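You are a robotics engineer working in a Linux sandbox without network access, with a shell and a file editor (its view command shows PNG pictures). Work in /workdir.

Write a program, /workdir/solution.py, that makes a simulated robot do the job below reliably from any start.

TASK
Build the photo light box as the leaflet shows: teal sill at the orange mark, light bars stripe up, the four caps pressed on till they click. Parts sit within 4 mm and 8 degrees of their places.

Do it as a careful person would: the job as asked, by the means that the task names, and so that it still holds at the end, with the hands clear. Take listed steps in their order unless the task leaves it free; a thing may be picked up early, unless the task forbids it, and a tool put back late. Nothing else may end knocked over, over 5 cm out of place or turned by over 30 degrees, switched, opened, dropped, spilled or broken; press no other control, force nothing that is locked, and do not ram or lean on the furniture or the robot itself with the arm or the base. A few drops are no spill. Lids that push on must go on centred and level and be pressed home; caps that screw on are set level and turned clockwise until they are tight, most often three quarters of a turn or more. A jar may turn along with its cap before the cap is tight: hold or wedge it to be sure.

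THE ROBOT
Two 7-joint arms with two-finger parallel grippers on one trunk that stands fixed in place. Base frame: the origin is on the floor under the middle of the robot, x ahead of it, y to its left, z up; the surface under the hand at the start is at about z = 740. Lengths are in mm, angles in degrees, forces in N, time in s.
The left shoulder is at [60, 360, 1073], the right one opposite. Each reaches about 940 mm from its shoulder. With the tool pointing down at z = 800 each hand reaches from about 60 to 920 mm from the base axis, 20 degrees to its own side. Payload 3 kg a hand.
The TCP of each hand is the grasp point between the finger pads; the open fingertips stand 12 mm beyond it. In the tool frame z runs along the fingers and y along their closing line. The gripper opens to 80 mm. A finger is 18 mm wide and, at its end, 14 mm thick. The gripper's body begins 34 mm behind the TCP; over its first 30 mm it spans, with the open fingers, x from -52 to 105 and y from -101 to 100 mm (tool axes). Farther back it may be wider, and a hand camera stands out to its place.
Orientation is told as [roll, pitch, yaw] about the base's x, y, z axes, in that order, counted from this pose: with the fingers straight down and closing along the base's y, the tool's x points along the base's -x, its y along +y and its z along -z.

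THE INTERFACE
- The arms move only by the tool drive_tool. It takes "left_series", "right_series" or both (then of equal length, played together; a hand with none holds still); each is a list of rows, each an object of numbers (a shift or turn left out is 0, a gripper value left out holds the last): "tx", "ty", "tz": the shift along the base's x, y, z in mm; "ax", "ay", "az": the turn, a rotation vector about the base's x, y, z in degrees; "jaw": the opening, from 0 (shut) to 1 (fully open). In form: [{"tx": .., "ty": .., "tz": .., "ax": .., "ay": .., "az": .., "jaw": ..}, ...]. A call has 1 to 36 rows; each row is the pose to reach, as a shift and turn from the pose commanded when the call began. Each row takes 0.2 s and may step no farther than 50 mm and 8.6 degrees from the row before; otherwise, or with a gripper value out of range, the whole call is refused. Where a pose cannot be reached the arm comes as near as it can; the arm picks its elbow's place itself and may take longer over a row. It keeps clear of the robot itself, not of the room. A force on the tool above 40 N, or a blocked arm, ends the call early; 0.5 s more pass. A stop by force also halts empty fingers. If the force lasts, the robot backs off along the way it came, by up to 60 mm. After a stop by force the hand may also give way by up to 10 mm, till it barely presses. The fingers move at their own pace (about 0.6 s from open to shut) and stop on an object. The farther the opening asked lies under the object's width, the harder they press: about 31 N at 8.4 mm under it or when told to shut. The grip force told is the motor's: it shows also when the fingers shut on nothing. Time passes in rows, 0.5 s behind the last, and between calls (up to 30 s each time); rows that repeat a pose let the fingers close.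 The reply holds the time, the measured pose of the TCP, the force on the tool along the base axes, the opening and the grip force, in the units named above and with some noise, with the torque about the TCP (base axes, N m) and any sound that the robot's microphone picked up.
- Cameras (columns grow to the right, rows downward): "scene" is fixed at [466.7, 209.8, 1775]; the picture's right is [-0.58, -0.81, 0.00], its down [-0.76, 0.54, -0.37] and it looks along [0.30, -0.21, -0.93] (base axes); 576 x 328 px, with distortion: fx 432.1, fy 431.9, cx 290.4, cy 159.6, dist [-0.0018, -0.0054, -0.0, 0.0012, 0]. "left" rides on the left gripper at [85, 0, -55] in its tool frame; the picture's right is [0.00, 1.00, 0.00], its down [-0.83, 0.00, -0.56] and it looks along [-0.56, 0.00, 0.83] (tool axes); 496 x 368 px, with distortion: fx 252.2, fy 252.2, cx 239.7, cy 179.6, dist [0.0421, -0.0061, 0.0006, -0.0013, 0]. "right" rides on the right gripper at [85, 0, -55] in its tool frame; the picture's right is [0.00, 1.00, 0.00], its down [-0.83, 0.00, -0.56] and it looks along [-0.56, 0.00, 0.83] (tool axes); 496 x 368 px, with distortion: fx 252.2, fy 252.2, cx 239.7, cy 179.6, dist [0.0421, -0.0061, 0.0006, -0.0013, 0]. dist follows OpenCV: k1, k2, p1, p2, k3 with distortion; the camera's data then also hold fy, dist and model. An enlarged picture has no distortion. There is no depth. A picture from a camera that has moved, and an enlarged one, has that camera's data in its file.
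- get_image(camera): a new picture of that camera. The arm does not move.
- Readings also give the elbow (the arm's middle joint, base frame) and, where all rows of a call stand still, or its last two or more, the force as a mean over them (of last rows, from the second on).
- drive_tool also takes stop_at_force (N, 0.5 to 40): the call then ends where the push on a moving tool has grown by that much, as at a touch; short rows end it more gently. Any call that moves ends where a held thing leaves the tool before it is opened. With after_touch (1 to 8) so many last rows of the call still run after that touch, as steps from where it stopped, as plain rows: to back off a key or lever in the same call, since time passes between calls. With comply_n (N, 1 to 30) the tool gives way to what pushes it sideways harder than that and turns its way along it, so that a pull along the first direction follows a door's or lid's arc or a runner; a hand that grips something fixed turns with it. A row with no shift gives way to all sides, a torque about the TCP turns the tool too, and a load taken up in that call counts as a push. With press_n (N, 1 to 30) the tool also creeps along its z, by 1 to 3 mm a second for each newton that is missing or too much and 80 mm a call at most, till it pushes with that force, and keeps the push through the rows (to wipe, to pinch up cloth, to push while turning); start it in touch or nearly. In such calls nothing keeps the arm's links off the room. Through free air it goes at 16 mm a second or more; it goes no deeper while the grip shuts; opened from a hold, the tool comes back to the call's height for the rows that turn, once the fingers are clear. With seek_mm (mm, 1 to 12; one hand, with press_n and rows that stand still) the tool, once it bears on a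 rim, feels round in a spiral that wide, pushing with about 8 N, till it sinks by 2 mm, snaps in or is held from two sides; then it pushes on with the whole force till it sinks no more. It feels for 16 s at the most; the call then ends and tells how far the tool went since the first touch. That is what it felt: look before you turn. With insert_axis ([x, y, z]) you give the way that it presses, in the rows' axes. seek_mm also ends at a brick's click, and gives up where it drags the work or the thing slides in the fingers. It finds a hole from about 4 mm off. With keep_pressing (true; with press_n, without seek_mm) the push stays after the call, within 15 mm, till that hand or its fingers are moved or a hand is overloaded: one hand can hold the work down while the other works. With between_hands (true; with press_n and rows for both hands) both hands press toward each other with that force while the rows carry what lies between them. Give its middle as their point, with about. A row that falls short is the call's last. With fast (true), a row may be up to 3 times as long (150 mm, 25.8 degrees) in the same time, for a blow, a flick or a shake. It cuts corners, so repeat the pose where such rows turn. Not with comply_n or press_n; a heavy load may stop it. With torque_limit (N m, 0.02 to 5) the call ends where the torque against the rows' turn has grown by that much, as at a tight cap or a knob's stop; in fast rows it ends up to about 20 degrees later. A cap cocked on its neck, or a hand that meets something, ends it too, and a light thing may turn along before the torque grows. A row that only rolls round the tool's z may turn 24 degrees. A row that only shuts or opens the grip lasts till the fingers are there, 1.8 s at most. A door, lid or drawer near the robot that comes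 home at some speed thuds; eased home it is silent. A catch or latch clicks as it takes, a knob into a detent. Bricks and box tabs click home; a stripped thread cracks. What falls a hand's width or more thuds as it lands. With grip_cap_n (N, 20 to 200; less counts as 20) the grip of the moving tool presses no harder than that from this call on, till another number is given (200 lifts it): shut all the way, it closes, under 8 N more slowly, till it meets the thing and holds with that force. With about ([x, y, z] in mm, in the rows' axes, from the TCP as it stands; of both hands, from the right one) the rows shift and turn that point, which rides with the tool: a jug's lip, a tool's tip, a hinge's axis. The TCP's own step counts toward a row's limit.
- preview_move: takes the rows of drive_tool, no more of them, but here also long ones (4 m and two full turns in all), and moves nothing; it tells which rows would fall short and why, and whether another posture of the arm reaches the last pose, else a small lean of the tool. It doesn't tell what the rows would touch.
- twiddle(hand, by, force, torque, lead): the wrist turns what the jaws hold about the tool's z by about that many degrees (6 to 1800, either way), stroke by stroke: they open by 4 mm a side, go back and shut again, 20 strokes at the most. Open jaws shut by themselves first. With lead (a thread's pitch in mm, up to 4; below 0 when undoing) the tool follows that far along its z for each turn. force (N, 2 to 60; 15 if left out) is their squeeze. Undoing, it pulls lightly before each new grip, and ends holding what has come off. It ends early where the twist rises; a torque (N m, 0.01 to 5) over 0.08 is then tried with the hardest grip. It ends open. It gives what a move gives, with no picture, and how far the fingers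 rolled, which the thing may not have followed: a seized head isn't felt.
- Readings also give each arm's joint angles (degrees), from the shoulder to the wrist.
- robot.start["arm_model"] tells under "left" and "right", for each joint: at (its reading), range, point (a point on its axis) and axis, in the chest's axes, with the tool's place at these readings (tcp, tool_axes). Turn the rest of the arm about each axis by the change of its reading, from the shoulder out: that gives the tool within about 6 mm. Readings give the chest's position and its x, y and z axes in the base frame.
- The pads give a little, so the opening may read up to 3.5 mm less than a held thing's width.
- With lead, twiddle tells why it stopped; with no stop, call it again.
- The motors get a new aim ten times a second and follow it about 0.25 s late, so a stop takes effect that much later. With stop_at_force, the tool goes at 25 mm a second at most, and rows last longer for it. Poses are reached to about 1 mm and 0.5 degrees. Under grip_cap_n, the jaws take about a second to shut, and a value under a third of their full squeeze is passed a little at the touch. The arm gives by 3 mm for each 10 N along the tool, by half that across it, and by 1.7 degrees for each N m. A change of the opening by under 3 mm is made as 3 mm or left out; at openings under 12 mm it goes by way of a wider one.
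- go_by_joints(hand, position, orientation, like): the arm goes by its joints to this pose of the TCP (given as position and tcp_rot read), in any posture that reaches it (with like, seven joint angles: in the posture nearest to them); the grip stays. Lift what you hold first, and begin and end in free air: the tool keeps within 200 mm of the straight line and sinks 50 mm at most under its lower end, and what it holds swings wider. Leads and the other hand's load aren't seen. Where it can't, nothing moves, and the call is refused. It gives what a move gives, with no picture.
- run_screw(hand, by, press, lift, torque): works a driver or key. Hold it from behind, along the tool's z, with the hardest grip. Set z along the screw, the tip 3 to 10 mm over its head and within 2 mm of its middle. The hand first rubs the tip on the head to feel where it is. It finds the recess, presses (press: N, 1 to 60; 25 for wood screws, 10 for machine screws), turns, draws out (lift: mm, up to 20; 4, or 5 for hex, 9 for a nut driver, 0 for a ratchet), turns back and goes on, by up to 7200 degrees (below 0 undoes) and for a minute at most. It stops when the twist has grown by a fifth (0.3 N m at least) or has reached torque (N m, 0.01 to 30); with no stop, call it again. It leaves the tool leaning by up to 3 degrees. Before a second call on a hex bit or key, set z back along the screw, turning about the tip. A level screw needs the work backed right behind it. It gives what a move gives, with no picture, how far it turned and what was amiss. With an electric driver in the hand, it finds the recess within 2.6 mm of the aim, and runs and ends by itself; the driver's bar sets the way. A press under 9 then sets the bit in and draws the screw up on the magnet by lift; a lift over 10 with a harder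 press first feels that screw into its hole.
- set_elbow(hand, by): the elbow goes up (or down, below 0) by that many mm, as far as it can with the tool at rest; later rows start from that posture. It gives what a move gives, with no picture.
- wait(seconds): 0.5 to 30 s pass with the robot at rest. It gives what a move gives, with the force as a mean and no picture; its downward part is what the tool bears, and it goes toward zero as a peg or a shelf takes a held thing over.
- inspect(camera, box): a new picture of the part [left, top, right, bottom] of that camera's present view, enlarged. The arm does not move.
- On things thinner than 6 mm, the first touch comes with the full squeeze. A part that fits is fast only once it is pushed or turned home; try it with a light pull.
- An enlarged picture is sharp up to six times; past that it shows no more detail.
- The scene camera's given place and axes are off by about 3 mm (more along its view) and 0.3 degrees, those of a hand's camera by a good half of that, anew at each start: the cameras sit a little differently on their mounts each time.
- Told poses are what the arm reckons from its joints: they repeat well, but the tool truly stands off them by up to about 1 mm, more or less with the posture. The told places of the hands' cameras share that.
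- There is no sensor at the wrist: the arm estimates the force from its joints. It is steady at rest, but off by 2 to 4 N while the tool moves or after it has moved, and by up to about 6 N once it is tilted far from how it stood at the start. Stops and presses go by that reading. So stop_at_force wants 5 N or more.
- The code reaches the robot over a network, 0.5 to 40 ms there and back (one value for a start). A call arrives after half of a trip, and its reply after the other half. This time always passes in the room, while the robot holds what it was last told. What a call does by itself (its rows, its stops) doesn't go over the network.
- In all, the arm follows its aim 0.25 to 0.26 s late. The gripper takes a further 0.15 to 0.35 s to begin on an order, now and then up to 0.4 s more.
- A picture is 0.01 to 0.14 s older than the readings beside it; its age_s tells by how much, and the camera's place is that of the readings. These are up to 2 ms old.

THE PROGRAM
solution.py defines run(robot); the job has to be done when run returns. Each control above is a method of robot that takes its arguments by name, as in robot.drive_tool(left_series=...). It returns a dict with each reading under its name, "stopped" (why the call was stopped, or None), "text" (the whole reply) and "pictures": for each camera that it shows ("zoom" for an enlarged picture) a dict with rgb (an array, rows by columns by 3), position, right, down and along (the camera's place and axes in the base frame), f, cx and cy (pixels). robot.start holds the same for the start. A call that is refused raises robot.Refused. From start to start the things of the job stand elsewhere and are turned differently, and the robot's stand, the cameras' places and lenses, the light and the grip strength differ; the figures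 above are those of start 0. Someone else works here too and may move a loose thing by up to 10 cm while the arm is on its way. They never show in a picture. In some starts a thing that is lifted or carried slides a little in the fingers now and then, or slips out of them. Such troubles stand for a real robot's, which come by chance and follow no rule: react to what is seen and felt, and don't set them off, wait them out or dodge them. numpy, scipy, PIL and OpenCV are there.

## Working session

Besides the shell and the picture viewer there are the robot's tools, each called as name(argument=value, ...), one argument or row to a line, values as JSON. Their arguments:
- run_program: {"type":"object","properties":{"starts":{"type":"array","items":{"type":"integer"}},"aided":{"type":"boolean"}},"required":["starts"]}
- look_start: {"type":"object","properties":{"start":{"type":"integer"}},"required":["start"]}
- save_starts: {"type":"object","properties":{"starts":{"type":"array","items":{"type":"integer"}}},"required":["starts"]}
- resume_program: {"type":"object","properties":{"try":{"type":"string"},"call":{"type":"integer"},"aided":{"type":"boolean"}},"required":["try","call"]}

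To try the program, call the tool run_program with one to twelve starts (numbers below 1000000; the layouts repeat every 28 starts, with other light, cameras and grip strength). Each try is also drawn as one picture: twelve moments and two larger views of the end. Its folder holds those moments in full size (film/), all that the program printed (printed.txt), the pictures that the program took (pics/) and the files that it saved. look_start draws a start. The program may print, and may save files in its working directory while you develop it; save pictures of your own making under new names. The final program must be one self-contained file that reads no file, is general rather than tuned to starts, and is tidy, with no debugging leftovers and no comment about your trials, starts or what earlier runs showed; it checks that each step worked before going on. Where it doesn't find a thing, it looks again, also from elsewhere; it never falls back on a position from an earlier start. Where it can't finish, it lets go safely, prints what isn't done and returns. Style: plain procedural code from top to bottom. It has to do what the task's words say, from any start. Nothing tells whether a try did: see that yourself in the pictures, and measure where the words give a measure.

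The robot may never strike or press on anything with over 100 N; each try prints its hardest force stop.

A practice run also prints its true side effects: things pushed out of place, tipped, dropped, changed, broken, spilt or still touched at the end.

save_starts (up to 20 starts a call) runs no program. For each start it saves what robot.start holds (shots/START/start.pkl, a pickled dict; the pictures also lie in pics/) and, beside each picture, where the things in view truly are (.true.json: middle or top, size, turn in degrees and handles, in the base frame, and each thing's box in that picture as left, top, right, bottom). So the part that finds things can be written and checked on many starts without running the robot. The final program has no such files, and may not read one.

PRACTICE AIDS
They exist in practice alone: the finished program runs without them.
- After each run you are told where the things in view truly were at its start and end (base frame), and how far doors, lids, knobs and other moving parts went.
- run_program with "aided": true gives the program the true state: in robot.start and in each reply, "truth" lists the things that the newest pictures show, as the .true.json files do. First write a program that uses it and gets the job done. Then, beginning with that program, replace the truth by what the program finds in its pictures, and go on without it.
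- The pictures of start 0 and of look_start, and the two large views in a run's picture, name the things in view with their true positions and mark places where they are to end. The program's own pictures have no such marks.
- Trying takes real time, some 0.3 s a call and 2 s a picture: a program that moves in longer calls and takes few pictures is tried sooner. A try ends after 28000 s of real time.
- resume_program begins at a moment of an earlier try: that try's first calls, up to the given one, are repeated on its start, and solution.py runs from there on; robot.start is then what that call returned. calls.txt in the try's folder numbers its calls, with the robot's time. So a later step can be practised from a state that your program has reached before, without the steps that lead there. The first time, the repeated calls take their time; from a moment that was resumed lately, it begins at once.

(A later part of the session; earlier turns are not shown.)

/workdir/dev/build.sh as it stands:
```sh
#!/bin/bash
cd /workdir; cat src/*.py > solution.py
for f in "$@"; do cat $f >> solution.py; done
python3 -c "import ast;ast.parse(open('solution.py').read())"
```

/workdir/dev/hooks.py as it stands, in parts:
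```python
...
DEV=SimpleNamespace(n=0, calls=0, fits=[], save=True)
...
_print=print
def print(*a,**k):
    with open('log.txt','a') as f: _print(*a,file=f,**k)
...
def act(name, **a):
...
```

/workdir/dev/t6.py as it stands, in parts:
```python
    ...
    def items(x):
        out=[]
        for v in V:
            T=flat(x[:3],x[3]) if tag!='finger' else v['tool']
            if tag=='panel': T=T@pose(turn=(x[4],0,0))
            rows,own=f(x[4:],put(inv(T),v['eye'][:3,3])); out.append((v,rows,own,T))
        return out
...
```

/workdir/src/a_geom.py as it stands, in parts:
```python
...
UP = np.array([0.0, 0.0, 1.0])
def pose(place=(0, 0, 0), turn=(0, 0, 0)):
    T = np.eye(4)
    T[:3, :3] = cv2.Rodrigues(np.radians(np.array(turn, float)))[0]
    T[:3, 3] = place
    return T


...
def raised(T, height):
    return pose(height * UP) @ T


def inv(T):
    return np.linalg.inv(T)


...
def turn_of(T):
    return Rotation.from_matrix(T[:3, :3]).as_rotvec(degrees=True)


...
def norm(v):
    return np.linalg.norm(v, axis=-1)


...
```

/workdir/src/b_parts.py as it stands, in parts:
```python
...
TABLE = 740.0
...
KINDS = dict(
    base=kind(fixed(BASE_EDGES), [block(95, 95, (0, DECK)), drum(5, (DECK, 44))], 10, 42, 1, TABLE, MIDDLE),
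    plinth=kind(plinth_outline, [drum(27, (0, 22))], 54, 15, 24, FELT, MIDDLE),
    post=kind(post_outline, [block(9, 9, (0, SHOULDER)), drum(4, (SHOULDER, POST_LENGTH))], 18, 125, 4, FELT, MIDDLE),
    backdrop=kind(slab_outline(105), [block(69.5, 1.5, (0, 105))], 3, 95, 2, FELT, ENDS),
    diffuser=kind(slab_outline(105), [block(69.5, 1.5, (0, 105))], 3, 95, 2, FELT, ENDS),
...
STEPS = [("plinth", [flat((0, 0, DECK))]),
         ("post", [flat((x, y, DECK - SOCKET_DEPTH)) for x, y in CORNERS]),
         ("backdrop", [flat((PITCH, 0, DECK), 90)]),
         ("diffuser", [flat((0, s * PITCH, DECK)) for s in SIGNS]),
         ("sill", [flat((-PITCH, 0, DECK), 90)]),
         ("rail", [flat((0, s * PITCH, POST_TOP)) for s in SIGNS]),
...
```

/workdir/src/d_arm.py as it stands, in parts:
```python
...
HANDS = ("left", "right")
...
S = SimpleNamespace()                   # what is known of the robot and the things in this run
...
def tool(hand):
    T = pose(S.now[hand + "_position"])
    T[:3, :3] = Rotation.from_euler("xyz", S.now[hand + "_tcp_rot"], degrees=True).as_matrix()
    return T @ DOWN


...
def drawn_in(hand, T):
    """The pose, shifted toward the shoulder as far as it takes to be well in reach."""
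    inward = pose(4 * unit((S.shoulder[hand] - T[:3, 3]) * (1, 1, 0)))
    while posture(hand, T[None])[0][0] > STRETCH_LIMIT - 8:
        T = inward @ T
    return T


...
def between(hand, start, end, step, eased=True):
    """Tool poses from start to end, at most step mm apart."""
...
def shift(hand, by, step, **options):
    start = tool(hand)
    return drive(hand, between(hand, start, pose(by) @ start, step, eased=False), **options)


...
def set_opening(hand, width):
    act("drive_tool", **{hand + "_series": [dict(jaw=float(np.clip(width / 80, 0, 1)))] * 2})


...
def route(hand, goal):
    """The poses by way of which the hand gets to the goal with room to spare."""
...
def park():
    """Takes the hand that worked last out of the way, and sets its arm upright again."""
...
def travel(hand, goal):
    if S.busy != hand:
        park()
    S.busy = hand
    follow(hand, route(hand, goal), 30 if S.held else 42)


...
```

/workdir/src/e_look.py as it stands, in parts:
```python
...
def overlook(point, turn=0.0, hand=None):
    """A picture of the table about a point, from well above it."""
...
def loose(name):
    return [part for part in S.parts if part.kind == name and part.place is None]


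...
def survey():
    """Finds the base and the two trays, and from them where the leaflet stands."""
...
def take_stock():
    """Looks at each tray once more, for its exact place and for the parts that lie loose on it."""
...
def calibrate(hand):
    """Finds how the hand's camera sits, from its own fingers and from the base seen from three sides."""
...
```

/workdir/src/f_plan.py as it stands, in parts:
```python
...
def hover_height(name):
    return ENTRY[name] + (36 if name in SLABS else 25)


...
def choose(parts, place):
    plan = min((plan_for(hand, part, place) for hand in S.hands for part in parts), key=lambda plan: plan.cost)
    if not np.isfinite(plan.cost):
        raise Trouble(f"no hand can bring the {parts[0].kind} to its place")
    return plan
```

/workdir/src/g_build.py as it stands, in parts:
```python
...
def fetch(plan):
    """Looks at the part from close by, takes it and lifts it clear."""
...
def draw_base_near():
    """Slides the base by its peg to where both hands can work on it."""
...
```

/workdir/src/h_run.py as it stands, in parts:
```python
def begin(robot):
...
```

```bash
cd /workdir && cat > dev/x6.py <<'EOF'
def drop_on_way(plan, row, tag):
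    hand, part = plan.hand, plan.part
    name=part.kind
    place=dict(STEPS)[name][0]
    goal=raised(S.base.at@plan.place,hover_height(name))@inv(part.in_hand)
    poses=[tool(hand)]
    for stop in route(hand,goal): poses+=between(hand,poses[-1],stop,30)+[stop]
    poses=poses[1:row+4]; start=tool(hand)
    rows=[dict(zip(("tx","ty","tz","ax","ay","az"),map(float,np.r_[T[:3,3]-start[:3,3],turn_of(T@inv(start))]))) for T in poses]
    row=min(row,len(rows)-1)
    if row==0: rows=[dict()]*4
    for r in rows[row:]: r['jaw']=min(1,(KINDS[name].width+6)/80)
    act('drive_tool',**{hand+'_series':rows}); act('wait',seconds=2)
    origin=part.at.copy(); part.at=tool(hand)@part.in_hand; lost=part.at.copy(); S.held=None
    S.parts=[p for p in S.parts if p is not part]
    shift(hand,max(TABLE+270-tool(hand)[2,3],5)*UP,25)
    views=[];truth=[]
    for turn in (0,100):
        h,v=overlook(lost[:3,3],turn,hand); tr=S.now['truth']; truth+= tr['things'] if isinstance(tr,dict) else tr
        views.append(dict({k:x for k,x in v.items() if isinstance(k,str)},image=v['image'].astype(np.uint8)))
    d={k:v for k,v in vars(S).items() if k not in('robot','now','lens')}
    pickle.dump(dict(S=d,kind=name,origin=origin,lost=lost,views=views,truth=truth,row=row,hand=hand),open(f'drop_{tag}_{name}.pkl','wb'))
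    print('DROP',tag,name,row,lost[:3,3]-origin[:3,3])
def job(robot):
    DEV.save=0
    begin(robot); survey()
    S.hands=[h for h in HANDS if norm((S.base.at[:3,3]-S.shoulder[h])[:2])<900]
    for h in S.hands: calibrate(h)
    take_stock(); draw_base_near()
    rng=np.random.default_rng(int(abs(S.base.at[0,3]*1000))%100000)
    k=rng.integers(4); P=dict(STEPS)
    seq=[(n,i<k) for i,n in enumerate(['backdrop','diffuser','diffuser','sill'][:k+1])]+[(n,False) for n in ('cap','cap','bar','rail','roof','plinth','post','post','post')]
    for tag,(name,dump) in enumerate(seq):
        try:
            plan=choose(loose(name),P[name][rng.integers(len(P[name]))]); fetch(plan)
            if dump:
                h=plan.hand; travel(h,raised(drawn_in(h,pose((-260,0,0))@tool(h)),0)) ; set_opening(h,30); S.parts=[p for p in S.parts if p is not plan.part]; S.held=None
            else: drop_on_way(plan,int(rng.integers(0,13)),tag)
        except Trouble as t:
            print('TROUBLE',name,t); h=S.busy
            if S.held: S.parts=[p for p in S.parts if p is not S.held]
            S.held=None; set_opening(h,60); shift(h,max(TABLE+270-tool(h)[2,3],5)*UP,25)
    park(); _print('END')
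EOF
dev/build.sh dev/hooks.py dev/x6.py
```

```text
(no output)
```

run_program(
  starts=[0,1,2,3,4,6,8,9,10,12],
  aided=true,
)

```text
start 0: the program crashed; ended at 0 s after 0 calls; force stops 0; side effects: none; picture: runs/015_start0/film.png
truly, at the start (base frame, mm): light box base middle [710.0, -37.0, 762.0], turned -98.0 degrees; show plinth middle [743.0, 143.0, 759.0], turned 163.0 degrees; grooved post middle [872.0, 124.0, 827.0], turned -92.0 degrees; grooved post middle [855.0, -198.0, 827.0], turned -90.0 degrees; grooved post middle [802.0, 126.0, 827.0], turned -92.0 degrees; grooved post middle [785.0, -198.0, 827.0], turned -90.0 degrees; backdrop panel middle [880.0, 291.0, 800.0], turned -92.0 degrees; diffuser panel middle [825.0, 293.0, 800.0], turned -92.0 degrees; diffuser panel middle [770.0, 295.0, 800.0], turned -92.0 degrees; front sill middle [718.0, 296.0, 762.0], turned -92.0 degrees; side rail middle [669.0, 277.0, 760.0], turned -92.0 degrees; light bar middle [647.0, -310.0, 761.0], turned -90.0 degrees; side rail middle [617.0, 279.0, 760.0], turned -92.0 degrees; light bar middle [595.0, -310.0, 761.0], turned -90.0 degrees; diffuser roof middle [812.0, -355.0, 761.0], turned -90.0 degrees; corner cap middle [772.0, -233.0, 755.0], turned -12.0 degrees
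truly, at the end (base frame, mm): light box base middle [710.0, -37.0, 762.0], turned -98.0 degrees; show plinth middle [743.0, 143.0, 759.0], turned 163.0 degrees; grooved post middle [872.0, 124.0, 827.0], turned -92.0 degrees; grooved post middle [855.0, -198.0, 827.0], turned -90.0 degrees; grooved post middle [802.0, 126.0, 827.0], turned -92.0 degrees; grooved post middle [785.0, -198.0, 827.0], turned -90.0 degrees; backdrop panel middle [880.0, 291.0, 800.0], turned -92.0 degrees; diffuser panel middle [825.0, 293.0, 800.0], turned -92.0 degrees; diffuser panel middle [770.0, 295.0, 800.0], turned -92.0 degrees; front sill middle [718.0, 296.0, 762.0], turned -92.0 degrees; side rail middle [669.0, 277.0, 760.0], turned -92.0 degrees; light bar middle [647.0, -310.0, 761.0], turned -90.0 degrees; side rail middle [617.0, 279.0, 760.0], turned -92.0 degrees; light bar middle [595.0, -310.0, 761.0], turned -90.0 degrees; diffuser roof middle [812.0, -355.0, 761.0], turned -90.0 degrees; corner cap middle [772.0, -233.0, 755.0], turned -12.0 degrees
Traceback (most recent call last):
KeyError: 'run'

start 1: the program crashed; ended at 0 s after 0 calls; force stops 0; side effects: none; picture: runs/015_start1/film.png
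truly, at the start (base frame, mm): light box base middle [746.0, -94.0, 762.0], turned -93.0 degrees; show plinth middle [694.0, 134.0, 759.0], turned 72.0 degrees; grooved post middle [831.0, 92.0, 827.0], turned -96.0 degrees; grooved post middle [832.0, -254.0, 827.0], turned -91.0 degrees; grooved post middle [762.0, 99.0, 827.0], turned -96.0 degrees; grooved post middle [762.0, -252.0, 827.0], turned -91.0 degrees; backdrop panel middle [852.0, 257.0, 800.0], turned -96.0 degrees; diffuser panel middle [797.0, 263.0, 800.0], turned -96.0 degrees; diffuser panel middle [742.0, 269.0, 800.0], turned -96.0 degrees; front sill middle [691.0, 275.0, 762.0], turned -96.0 degrees; side rail middle [641.0, 259.0, 760.0], turned -96.0 degrees; light bar middle [621.0, -361.0, 761.0], turned -91.0 degrees; side rail middle [589.0, 265.0, 760.0], turned -96.0 degrees; light bar middle [569.0, -360.0, 761.0], turned -91.0 degrees; diffuser roof middle [785.0, -410.0, 761.0], turned -91.0 degrees; corner cap middle [724.0, -300.0, 755.0], turned -151.0 degrees
truly, at the end (base frame, mm): light box base middle [746.0, -94.0, 762.0], turned -93.0 degrees; show plinth middle [694.0, 134.0, 759.0], turned 72.0 degrees; grooved post middle [831.0, 92.0, 827.0], turned -96.0 degrees; grooved post middle [832.0, -254.0, 827.0], turned -91.0 degrees; grooved post middle [762.0, 99.0, 827.0], turned -96.0 degrees; grooved post middle [762.0, -252.0, 827.0], turned -91.0 degrees; backdrop panel middle [852.0, 257.0, 800.0], turned -96.0 degrees; diffuser panel middle [797.0, 263.0, 800.0], turned -96.0 degrees; diffuser panel middle [742.0, 269.0, 800.0], turned -96.0 degrees; front sill middle [691.0, 275.0, 762.0], turned -96.0 degrees; side rail middle [641.0, 259.0, 760.0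], turned -96.0 degrees; light bar middle [621.0, -361.0, 761.0], turned -91.0 degrees; side rail middle [589.0, 265.0, 760.0], turned -96.0 degrees; light bar middle [569.0, -360.0, 761.0], turned -91.0 degrees; diffuser roof middle [785.0, -410.0, 761.0], turned -91.0 degrees; corner cap middle [724.0, -300.0, 755.0], turned -151.0 degrees
Traceback (most recent call last):
KeyError: 'run'

start 2: the program crashed; ended at 0 s after 0 calls; force stops 0; side effects: none; picture: runs/015_start2/film.png
truly, at the start (base frame, mm): light box base middle [696.0, -91.0, 762.0], turned -92.0 degrees; show plinth middle [724.0, 110.0, 759.0], turned -58.0 degrees; grooved post middle [871.0, 81.0, 827.0], turned -85.0 degrees; grooved post middle [849.0, -256.0, 827.0], turned -86.0 degrees; grooved post middle [802.0, 75.0, 827.0], turned -85.0 degrees; grooved post middle [779.0, -261.0, 827.0], turned -86.0 degrees; backdrop panel middle [859.0, 248.0, 800.0], turned -85.0 degrees; diffuser panel middle [804.0, 243.0, 800.0], turned -85.0 degrees; diffuser panel middle [749.0, 238.0, 800.0], turned -85.0 degrees; front sill middle [697.0, 234.0, 762.0], turned -85.0 degrees; side rail middle [651.0, 208.0, 760.0], turned -85.0 degrees; light bar middle [649.0, -381.0, 761.0], turned -86.0 degrees; side rail middle [600.0, 204.0, 760.0], turned -85.0 degrees; light bar middle [597.0, -385.0, 761.0], turned -86.0 degrees; diffuser roof middle [816.0, -416.0, 761.0], turned -86.0 degrees; corner cap middle [816.0, -268.0, 755.0], turned 20.0 degrees
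truly, at the end (base frame, mm): light box base middle [696.0, -91.0, 762.0], turned -92.0 degrees; show plinth middle [724.0, 110.0, 759.0], turned -58.0 degrees; grooved post middle [871.0, 81.0, 827.0], turned -85.0 degrees; grooved post middle [849.0, -256.0, 827.0], turned -86.0 degrees; grooved post middle [802.0, 75.0, 827.0], turned -85.0 degrees; grooved post middle [779.0, -261.0, 827.0], turned -86.0 degrees; backdrop panel middle [859.0, 248.0, 800.0], turned -85.0 degrees; diffuser panel middle [804.0, 243.0, 800.0], turned -85.0 degrees; diffuser panel middle [749.0, 238.0, 800.0], turned -85.0 degrees; front sill middle [697.0, 234.0, 762.0], turned -85.0 degrees; side rail middle [651.0, 208.0, 760.0], turned -85.0 degrees; light bar middle [649.0, -381.0, 761.0], turned -86.0 degrees; side rail middle [600.0, 204.0, 760.0], turned -85.0 degrees; light bar middle [597.0, -385.0, 761.0], turned -86.0 degrees; diffuser roof middle [816.0, -416.0, 761.0], turned -86.0 degrees; corner cap middle [816.0, -268.0, 755.0], turned 20.0 degrees
Traceback (most recent call last):
KeyError: 'run'

start 3: the program crashed; ended at 0 s after 0 calls; force stops 0; side effects: none; picture: runs/015_start3/film.png
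truly, at the start (base frame, mm): light box base middle [700.0, -91.0, 762.0], turned -99.0 degrees; show plinth middle [722.0, 94.0, 759.0], turned -90.0 degrees; grooved post middle [872.0, 82.0, 827.0], turned -90.0 degrees; grooved post middle [832.0, -259.0, 827.0], turned -84.0 degrees; grooved post middle [802.0, 82.0, 827.0], turned -90.0 degrees; grooved post middle [762.0, -267.0, 827.0], turned -84.0 degrees; backdrop panel middle [873.0, 249.0, 800.0], turned -90.0 degrees; diffuser panel middle [818.0, 249.0, 800.0], turned -90.0 degrees; diffuser panel middle [763.0, 249.0, 800.0], turned -90.0 degrees; front sill middle [711.0, 249.0, 762.0], turned -90.0 degrees; side rail middle [663.0, 228.0, 760.0], turned -90.0 degrees; light bar middle [637.0, -393.0, 761.0], turned -84.0 degrees; side rail middle [611.0, 228.0, 760.0], turned -90.0 degrees; light bar middle [585.0, -399.0, 761.0], turned -84.0 degrees; diffuser roof middle [806.0, -420.0, 761.0], turned -84.0 degrees; corner cap middle [753.0, -303.0, 755.0], turned 2.0 degrees
truly, at the end (base frame, mm): light box base middle [700.0, -91.0, 762.0], turned -99.0 degrees; show plinth middle [722.0, 94.0, 759.0], turned -90.0 degrees; grooved post middle [872.0, 82.0, 827.0], turned -90.0 degrees; grooved post middle [832.0, -259.0, 827.0], turned -84.0 degrees; grooved post middle [802.0, 82.0, 827.0], turned -90.0 degrees; grooved post middle [762.0, -267.0, 827.0], turned -84.0 degrees; backdrop panel middle [873.0, 249.0, 800.0], turned -90.0 degrees; diffuser panel middle [818.0, 249.0, 800.0], turned -90.0 degrees; diffuser panel middle [763.0, 249.0, 800.0], turned -90.0 degrees; front sill middle [711.0, 249.0, 762.0], turned -90.0 degrees; side rail middle [663.0, 228.0, 760.0], turned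 -90.0 degrees; light bar middle [637.0, -393.0, 761.0], turned -84.0 degrees; side rail middle [611.0, 228.0, 760.0], turned -90.0 degrees; light bar middle [585.0, -399.0, 761.0], turned -84.0 degrees; diffuser roof middle [806.0, -420.0, 761.0], turned -84.0 degrees; corner cap middle [753.0, -303.0, 755.0], turned 2.0 degrees
Traceback (most recent call last):
KeyError: 'run'

start 4: the program crashed; ended at 0 s after 0 calls; force stops 0; side effects: none; picture: runs/015_start4/film.png
truly, at the start (base frame, mm): light box base middle [709.0, -96.0, 762.0], turned -89.0 degrees; show plinth middle [569.0, 108.0, 757.0], turned -92.0 degrees; grooved post middle [856.0, 73.0, 827.0], turned -94.0 degrees; grooved post middle [855.0, -248.0, 827.0], turned -90.0 degrees; grooved post middle [786.0, 77.0, 827.0], turned -94.0 degrees; grooved post middle [785.0, -248.0, 827.0], turned -90.0 degrees; backdrop panel middle [869.0, 239.0, 800.0], turned -94.0 degrees; diffuser panel middle [815.0, 243.0, 800.0], turned -94.0 degrees; diffuser panel middle [760.0, 247.0, 800.0], turned -94.0 degrees; front sill middle [708.0, 250.0, 762.0], turned -94.0 degrees; side rail middle [658.0, 232.0, 760.0], turned -94.0 degrees; light bar middle [647.0, -360.0, 761.0], turned -90.0 degrees; side rail middle [606.0, 236.0, 760.0], turned -94.0 degrees; light bar middle [595.0, -360.0, 761.0], turned -90.0 degrees; diffuser roof middle [812.0, -405.0, 761.0], turned -90.0 degrees; corner cap middle [753.0, -284.0, 755.0], turned -142.0 degrees
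truly, at the end (base frame, mm): light box base middle [709.0, -96.0, 762.0], turned -89.0 degrees; show plinth middle [569.0, 108.0, 757.0], turned -92.0 degrees; grooved post middle [856.0, 73.0, 827.0], turned -94.0 degrees; grooved post middle [855.0, -248.0, 827.0], turned -90.0 degrees; grooved post middle [786.0, 77.0, 827.0], turned -94.0 degrees; grooved post middle [785.0, -248.0, 827.0], turned -90.0 degrees; backdrop panel middle [869.0, 239.0, 800.0], turned -94.0 degrees; diffuser panel middle [815.0, 243.0, 800.0], turned -94.0 degrees; diffuser panel middle [760.0, 247.0, 800.0], turned -94.0 degrees; front sill middle [708.0, 250.0, 762.0], turned -94.0 degrees; side rail middle [658.0, 232.0, 760.0], turned -94.0 degrees; light bar middle [647.0, -360.0, 761.0], turned -90.0 degrees; side rail middle [606.0, 236.0, 760.0], turned -94.0 degrees; light bar middle [595.0, -360.0, 761.0], turned -90.0 degrees; diffuser roof middle [812.0, -405.0, 761.0], turned -90.0 degrees; corner cap middle [753.0, -284.0, 755.0], turned -142.0 degrees
Traceback (most recent call last):
KeyError: 'run'

start 6: the program crashed; ended at 0 s after 0 calls; force stops 0; side effects: none; picture: runs/015_start6/film.png
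truly, at the start (base frame, mm): light box base middle [745.0, -36.0, 762.0], turned 82.0 degrees; show plinth middle [746.0, 156.0, 759.0], turned -93.0 degrees; grooved post middle [895.0, 136.0, 827.0], turned -93.0 degrees; grooved post middle [905.0, -198.0, 827.0], turned -90.0 degrees; grooved post middle [825.0, 140.0, 827.0], turned -93.0 degrees; grooved post middle [835.0, -198.0, 827.0], turned -90.0 degrees; backdrop panel middle [906.0, 303.0, 800.0], turned -93.0 degrees; diffuser panel middle [852.0, 306.0, 800.0], turned -93.0 degrees; diffuser panel middle [797.0, 309.0, 800.0], turned -93.0 degrees; front sill middle [745.0, 312.0, 762.0], turned -93.0 degrees; side rail middle [695.0, 294.0, 760.0], turned -93.0 degrees; light bar middle [697.0, -310.0, 761.0], turned -90.0 degrees; side rail middle [643.0, 296.0, 760.0], turned -93.0 degrees; light bar middle [645.0, -310.0, 761.0], turned -90.0 degrees; diffuser roof middle [862.0, -355.0, 761.0], turned -90.0 degrees; corner cap middle [792.0, -197.0, 755.0], turned 179.0 degrees
truly, at the end (base frame, mm): light box base middle [745.0, -36.0, 762.0], turned 82.0 degrees; show plinth middle [746.0, 156.0, 759.0], turned -93.0 degrees; grooved post middle [895.0, 136.0, 827.0], turned -93.0 degrees; grooved post middle [905.0, -198.0, 827.0], turned -90.0 degrees; grooved post middle [825.0, 140.0, 827.0], turned -93.0 degrees; grooved post middle [835.0, -198.0, 827.0], turned -90.0 degrees; backdrop panel middle [906.0, 303.0, 800.0], turned -93.0 degrees; diffuser panel middle [852.0, 306.0, 800.0], turned -93.0 degrees; diffuser panel middle [797.0, 309.0, 800.0], turned -93.0 degrees; front sill middle [745.0, 312.0, 762.0], turned -93.0 degrees; side rail middle [695.0, 294.0, 760.0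], turned -93.0 degrees; light bar middle [697.0, -310.0, 761.0], turned -90.0 degrees; side rail middle [643.0, 296.0, 760.0], turned -93.0 degrees; light bar middle [645.0, -310.0, 761.0], turned -90.0 degrees; diffuser roof middle [862.0, -355.0, 761.0], turned -90.0 degrees; corner cap middle [792.0, -197.0, 755.0], turned 179.0 degrees
Traceback (most recent call last):
KeyError: 'run'

start 8: the program crashed; ended at 0 s after 0 calls; force stops 0; side effects: none; picture: runs/015_start8/film.png
truly, at the start (base frame, mm): light box base middle [757.0, -50.0, 762.0], turned -85.0 degrees; show plinth middle [676.0, 154.0, 759.0], turned 60.0 degrees; grooved post middle [889.0, 131.0, 827.0], turned -96.0 degrees; grooved post middle [886.0, -199.0, 827.0], turned -87.0 degrees; grooved post middle [819.0, 138.0, 827.0], turned -96.0 degrees; grooved post middle [816.0, -202.0, 827.0], turned -87.0 degrees; backdrop panel middle [908.0, 297.0, 800.0], turned -96.0 degrees; diffuser panel middle [853.0, 303.0, 800.0], turned -96.0 degrees; diffuser panel middle [798.0, 308.0, 800.0], turned -96.0 degrees; front sill middle [746.0, 314.0, 762.0], turned -96.0 degrees; side rail middle [696.0, 298.0, 760.0], turned -96.0 degrees; light bar middle [683.0, -320.0, 761.0], turned -87.0 degrees; side rail middle [645.0, 303.0, 760.0], turned -96.0 degrees; light bar middle [631.0, -323.0, 761.0], turned -87.0 degrees; diffuser roof middle [850.0, -358.0, 761.0], turned -87.0 degrees; corner cap middle [752.0, -240.0, 755.0], turned 60.0 degrees
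truly, at the end (base frame, mm): light box base middle [757.0, -50.0, 762.0], turned -85.0 degrees; show plinth middle [676.0, 154.0, 759.0], turned 60.0 degrees; grooved post middle [889.0, 131.0, 827.0], turned -96.0 degrees; grooved post middle [886.0, -199.0, 827.0], turned -87.0 degrees; grooved post middle [819.0, 138.0, 827.0], turned -96.0 degrees; grooved post middle [816.0, -202.0, 827.0], turned -87.0 degrees; backdrop panel middle [908.0, 297.0, 800.0], turned -96.0 degrees; diffuser panel middle [853.0, 303.0, 800.0], turned -96.0 degrees; diffuser panel middle [798.0, 308.0, 800.0], turned -96.0 degrees; front sill middle [746.0, 314.0, 762.0], turned -96.0 degrees; side rail middle [696.0, 298.0, 760.0], turned -96.0 degrees; light bar middle [683.0, -320.0, 761.0], turned -87.0 degrees; side rail middle [645.0, 303.0, 760.0], turned -96.0 degrees; light bar middle [631.0, -323.0, 761.0], turned -87.0 degrees; diffuser roof middle [850.0, -358.0, 761.0], turned -87.0 degrees; corner cap middle [752.0, -240.0, 755.0], turned 60.0 degrees
Traceback (most recent call last):
KeyError: 'run'

start 9: the program crashed; ended at 0 s after 0 calls; force stops 0; side effects: none; picture: runs/015_start9/film.png
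truly, at the start (base frame, mm): light box base middle [758.0, -90.0, 762.0], turned 88.0 degrees; show plinth middle [591.0, 69.0, 757.0], turned 59.0 degrees; grooved post middle [879.0, 72.0, 827.0], turned -88.0 degrees; grooved post middle [846.0, -251.0, 827.0], turned -91.0 degrees; grooved post middle [809.0, 70.0, 827.0], turned -88.0 degrees; grooved post middle [776.0, -249.0, 827.0], turned -91.0 degrees; backdrop panel middle [875.0, 239.0, 800.0], turned -88.0 degrees; diffuser panel middle [820.0, 237.0, 800.0], turned -88.0 degrees; diffuser panel middle [765.0, 235.0, 800.0], turned -88.0 degrees; front sill middle [713.0, 233.0, 762.0], turned -88.0 degrees; side rail middle [666.0, 210.0, 760.0], turned -88.0 degrees; light bar middle [635.0, -358.0, 761.0], turned -91.0 degrees; side rail middle [614.0, 208.0, 760.0], turned -88.0 degrees; light bar middle [583.0, -356.0, 761.0], turned -91.0 degrees; diffuser roof middle [794.0, -486.0, 757.0], turned -85.0 degrees; corner cap middle [708.0, -292.0, 755.0], turned -91.0 degrees
truly, at the end (base frame, mm): light box base middle [758.0, -90.0, 762.0], turned 88.0 degrees; show plinth middle [591.0, 69.0, 757.0], turned 59.0 degrees; grooved post middle [879.0, 72.0, 827.0], turned -88.0 degrees; grooved post middle [846.0, -251.0, 827.0], turned -91.0 degrees; grooved post middle [809.0, 70.0, 827.0], turned -88.0 degrees; grooved post middle [776.0, -249.0, 827.0], turned -91.0 degrees; backdrop panel middle [875.0, 239.0, 800.0], turned -88.0 degrees; diffuser panel middle [820.0, 237.0, 800.0], turned -88.0 degrees; diffuser panel middle [765.0, 235.0, 800.0], turned -88.0 degrees; front sill middle [713.0, 233.0, 762.0], turned -88.0 degrees; side rail middle [666.0, 210.0, 760.0], turned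 -88.0 degrees; light bar middle [635.0, -358.0, 761.0], turned -91.0 degrees; side rail middle [614.0, 208.0, 760.0], turned -88.0 degrees; light bar middle [583.0, -356.0, 761.0], turned -91.0 degrees; diffuser roof middle [794.0, -486.0, 757.0], turned -85.0 degrees; corner cap middle [708.0, -292.0, 755.0], turned -91.0 degrees
Traceback (most recent call last):
KeyError: 'run'

start 10: the program crashed; ended at 0 s after 0 calls; force stops 0; side effects: none; picture: runs/015_start10/film.png
truly, at the start (base frame, mm): light box base middle [690.0, 20.0, 762.0], turned -94.0 degrees; show plinth middle [563.0, 236.0, 758.0], turned 74.0 degrees; grooved post middle [844.0, 194.0, 827.0], turned -96.0 degrees; grooved post middle [838.0, -159.0, 827.0], turned -87.0 degrees; grooved post middle [774.0, 201.0, 827.0], turned -96.0 degrees; grooved post middle [768.0, -163.0, 827.0], turned -87.0 degrees; backdrop panel middle [863.0, 360.0, 800.0], turned -96.0 degrees; diffuser panel middle [809.0, 365.0, 800.0], turned -96.0 degrees; diffuser panel middle [754.0, 371.0, 800.0], turned -96.0 degrees; front sill middle [702.0, 377.0, 762.0], turned -96.0 degrees; side rail middle [652.0, 361.0, 760.0], turned -96.0 degrees; light bar middle [636.0, -282.0, 761.0], turned -87.0 degrees; side rail middle [601.0, 366.0, 760.0], turned -96.0 degrees; light bar middle [584.0, -285.0, 761.0], turned -87.0 degrees; diffuser roof middle [803.0, -318.0, 761.0], turned -87.0 degrees; corner cap middle [703.0, -210.0, 755.0], turned -22.0 degrees
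truly, at the end (base frame, mm): light box base middle [690.0, 20.0, 762.0], turned -94.0 degrees; show plinth middle [563.0, 236.0, 758.0], turned 74.0 degrees; grooved post middle [844.0, 194.0, 827.0], turned -96.0 degrees; grooved post middle [838.0, -159.0, 827.0], turned -87.0 degrees; grooved post middle [774.0, 201.0, 827.0], turned -96.0 degrees; grooved post middle [768.0, -163.0, 827.0], turned -87.0 degrees; backdrop panel middle [863.0, 360.0, 800.0], turned -96.0 degrees; diffuser panel middle [809.0, 365.0, 800.0], turned -96.0 degrees; diffuser panel middle [754.0, 371.0, 800.0], turned -96.0 degrees; front sill middle [702.0, 377.0, 762.0], turned -96.0 degrees; side rail middle [652.0, 361.0, 760.0], turned -96.0 degrees; light bar middle [636.0, -282.0, 761.0], turned -87.0 degrees; side rail middle [601.0, 366.0, 760.0], turned -96.0 degrees; light bar middle [584.0, -285.0, 761.0], turned -87.0 degrees; diffuser roof middle [803.0, -318.0, 761.0], turned -87.0 degrees; corner cap middle [703.0, -210.0, 755.0], turned -22.0 degrees
Traceback (most recent call last):
KeyError: 'run'

start 12: the program crashed; ended at 0 s after 0 calls; force stops 0; side effects: none; picture: runs/015_start12/film.png
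truly, at the start (base frame, mm): light box base middle [749.0, 10.0, 762.0], turned -87.0 degrees; show plinth middle [650.0, 228.0, 759.0], turned 52.0 degrees; grooved post middle [840.0, 195.0, 827.0], turned -99.0 degrees; grooved post middle [842.0, -159.0, 827.0], turned -86.0 degrees; grooved post middle [771.0, 206.0, 827.0], turned -99.0 degrees; grooved post middle [772.0, -164.0, 827.0], turned -86.0 degrees; backdrop panel middle [868.0, 360.0, 800.0], turned -99.0 degrees; diffuser panel middle [813.0, 368.0, 800.0], turned -99.0 degrees; diffuser panel middle [759.0, 377.0, 800.0], turned -99.0 degrees; front sill middle [707.0, 385.0, 762.0], turned -99.0 degrees; side rail middle [657.0, 371.0, 760.0], turned -99.0 degrees; light bar middle [641.0, -284.0, 761.0], turned -86.0 degrees; side rail middle [605.0, 379.0, 760.0], turned -99.0 degrees; light bar middle [589.0, -288.0, 761.0], turned -86.0 degrees; diffuser roof middle [809.0, -319.0, 761.0], turned -86.0 degrees; corner cap middle [792.0, -200.0, 755.0], turned 19.0 degrees
truly, at the end (base frame, mm): light box base middle [749.0, 10.0, 762.0], turned -87.0 degrees; show plinth middle [650.0, 228.0, 759.0], turned 52.0 degrees; grooved post middle [840.0, 195.0, 827.0], turned -99.0 degrees; grooved post middle [842.0, -159.0, 827.0], turned -86.0 degrees; grooved post middle [771.0, 206.0, 827.0], turned -99.0 degrees; grooved post middle [772.0, -164.0, 827.0], turned -86.0 degrees; backdrop panel middle [868.0, 360.0, 800.0], turned -99.0 degrees; diffuser panel middle [813.0, 368.0, 800.0], turned -99.0 degrees; diffuser panel middle [759.0, 377.0, 800.0], turned -99.0 degrees; front sill middle [707.0, 385.0, 762.0], turned -99.0 degrees; side rail middle [657.0, 371.0, 760.0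], turned -99.0 degrees; light bar middle [641.0, -284.0, 761.0], turned -86.0 degrees; side rail middle [605.0, 379.0, 760.0], turned -99.0 degrees; light bar middle [589.0, -288.0, 761.0], turned -86.0 degrees; diffuser roof middle [809.0, -319.0, 761.0], turned -86.0 degrees; corner cap middle [792.0, -200.0, 755.0], turned 19.0 degrees
Traceback (most recent call last):
KeyError: 'run'
```

```bash
cd /workdir && rm -rf runs/015_* && head -7 dev/x5.py >> dev/hooks.py && sed -i 1,7d dev/x5.py && tail -9 dev/hooks.py && head -2 dev/x5.py && cat > dev/build.sh <<'EOF'
#!/bin/bash
cd /workdir; cat src/*.py > solution.py
for f in "$@"; do cat $f >> solution.py; done
python3 -c "import runpy;assert 'run' in runpy.run_path('solution.py');print('built')"
python3 -m pyflakes solution.py 2>/dev/null | grep -v "redefinition\|imported but" | head
EOF
dev/build.sh dev/hooks.py dev/x6.py; python3 -m pyflakes --version
```

```text
    DEV.calls=int(path.split('_')[-1][:-4])
    if 'left_position' not in S.now: rest()
def run(robot):
    DEV.save=2
    try: job(robot)
    except Exception as e:
        print(traceback.format_exc()); _print('CRASH',repr(e))
        act('get_image',camera='scene')
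        for h in HANDS: act('get_image',camera=h)
def refind(part):
    hand=S.busy
built
python3.13: No module named pyflakes
```

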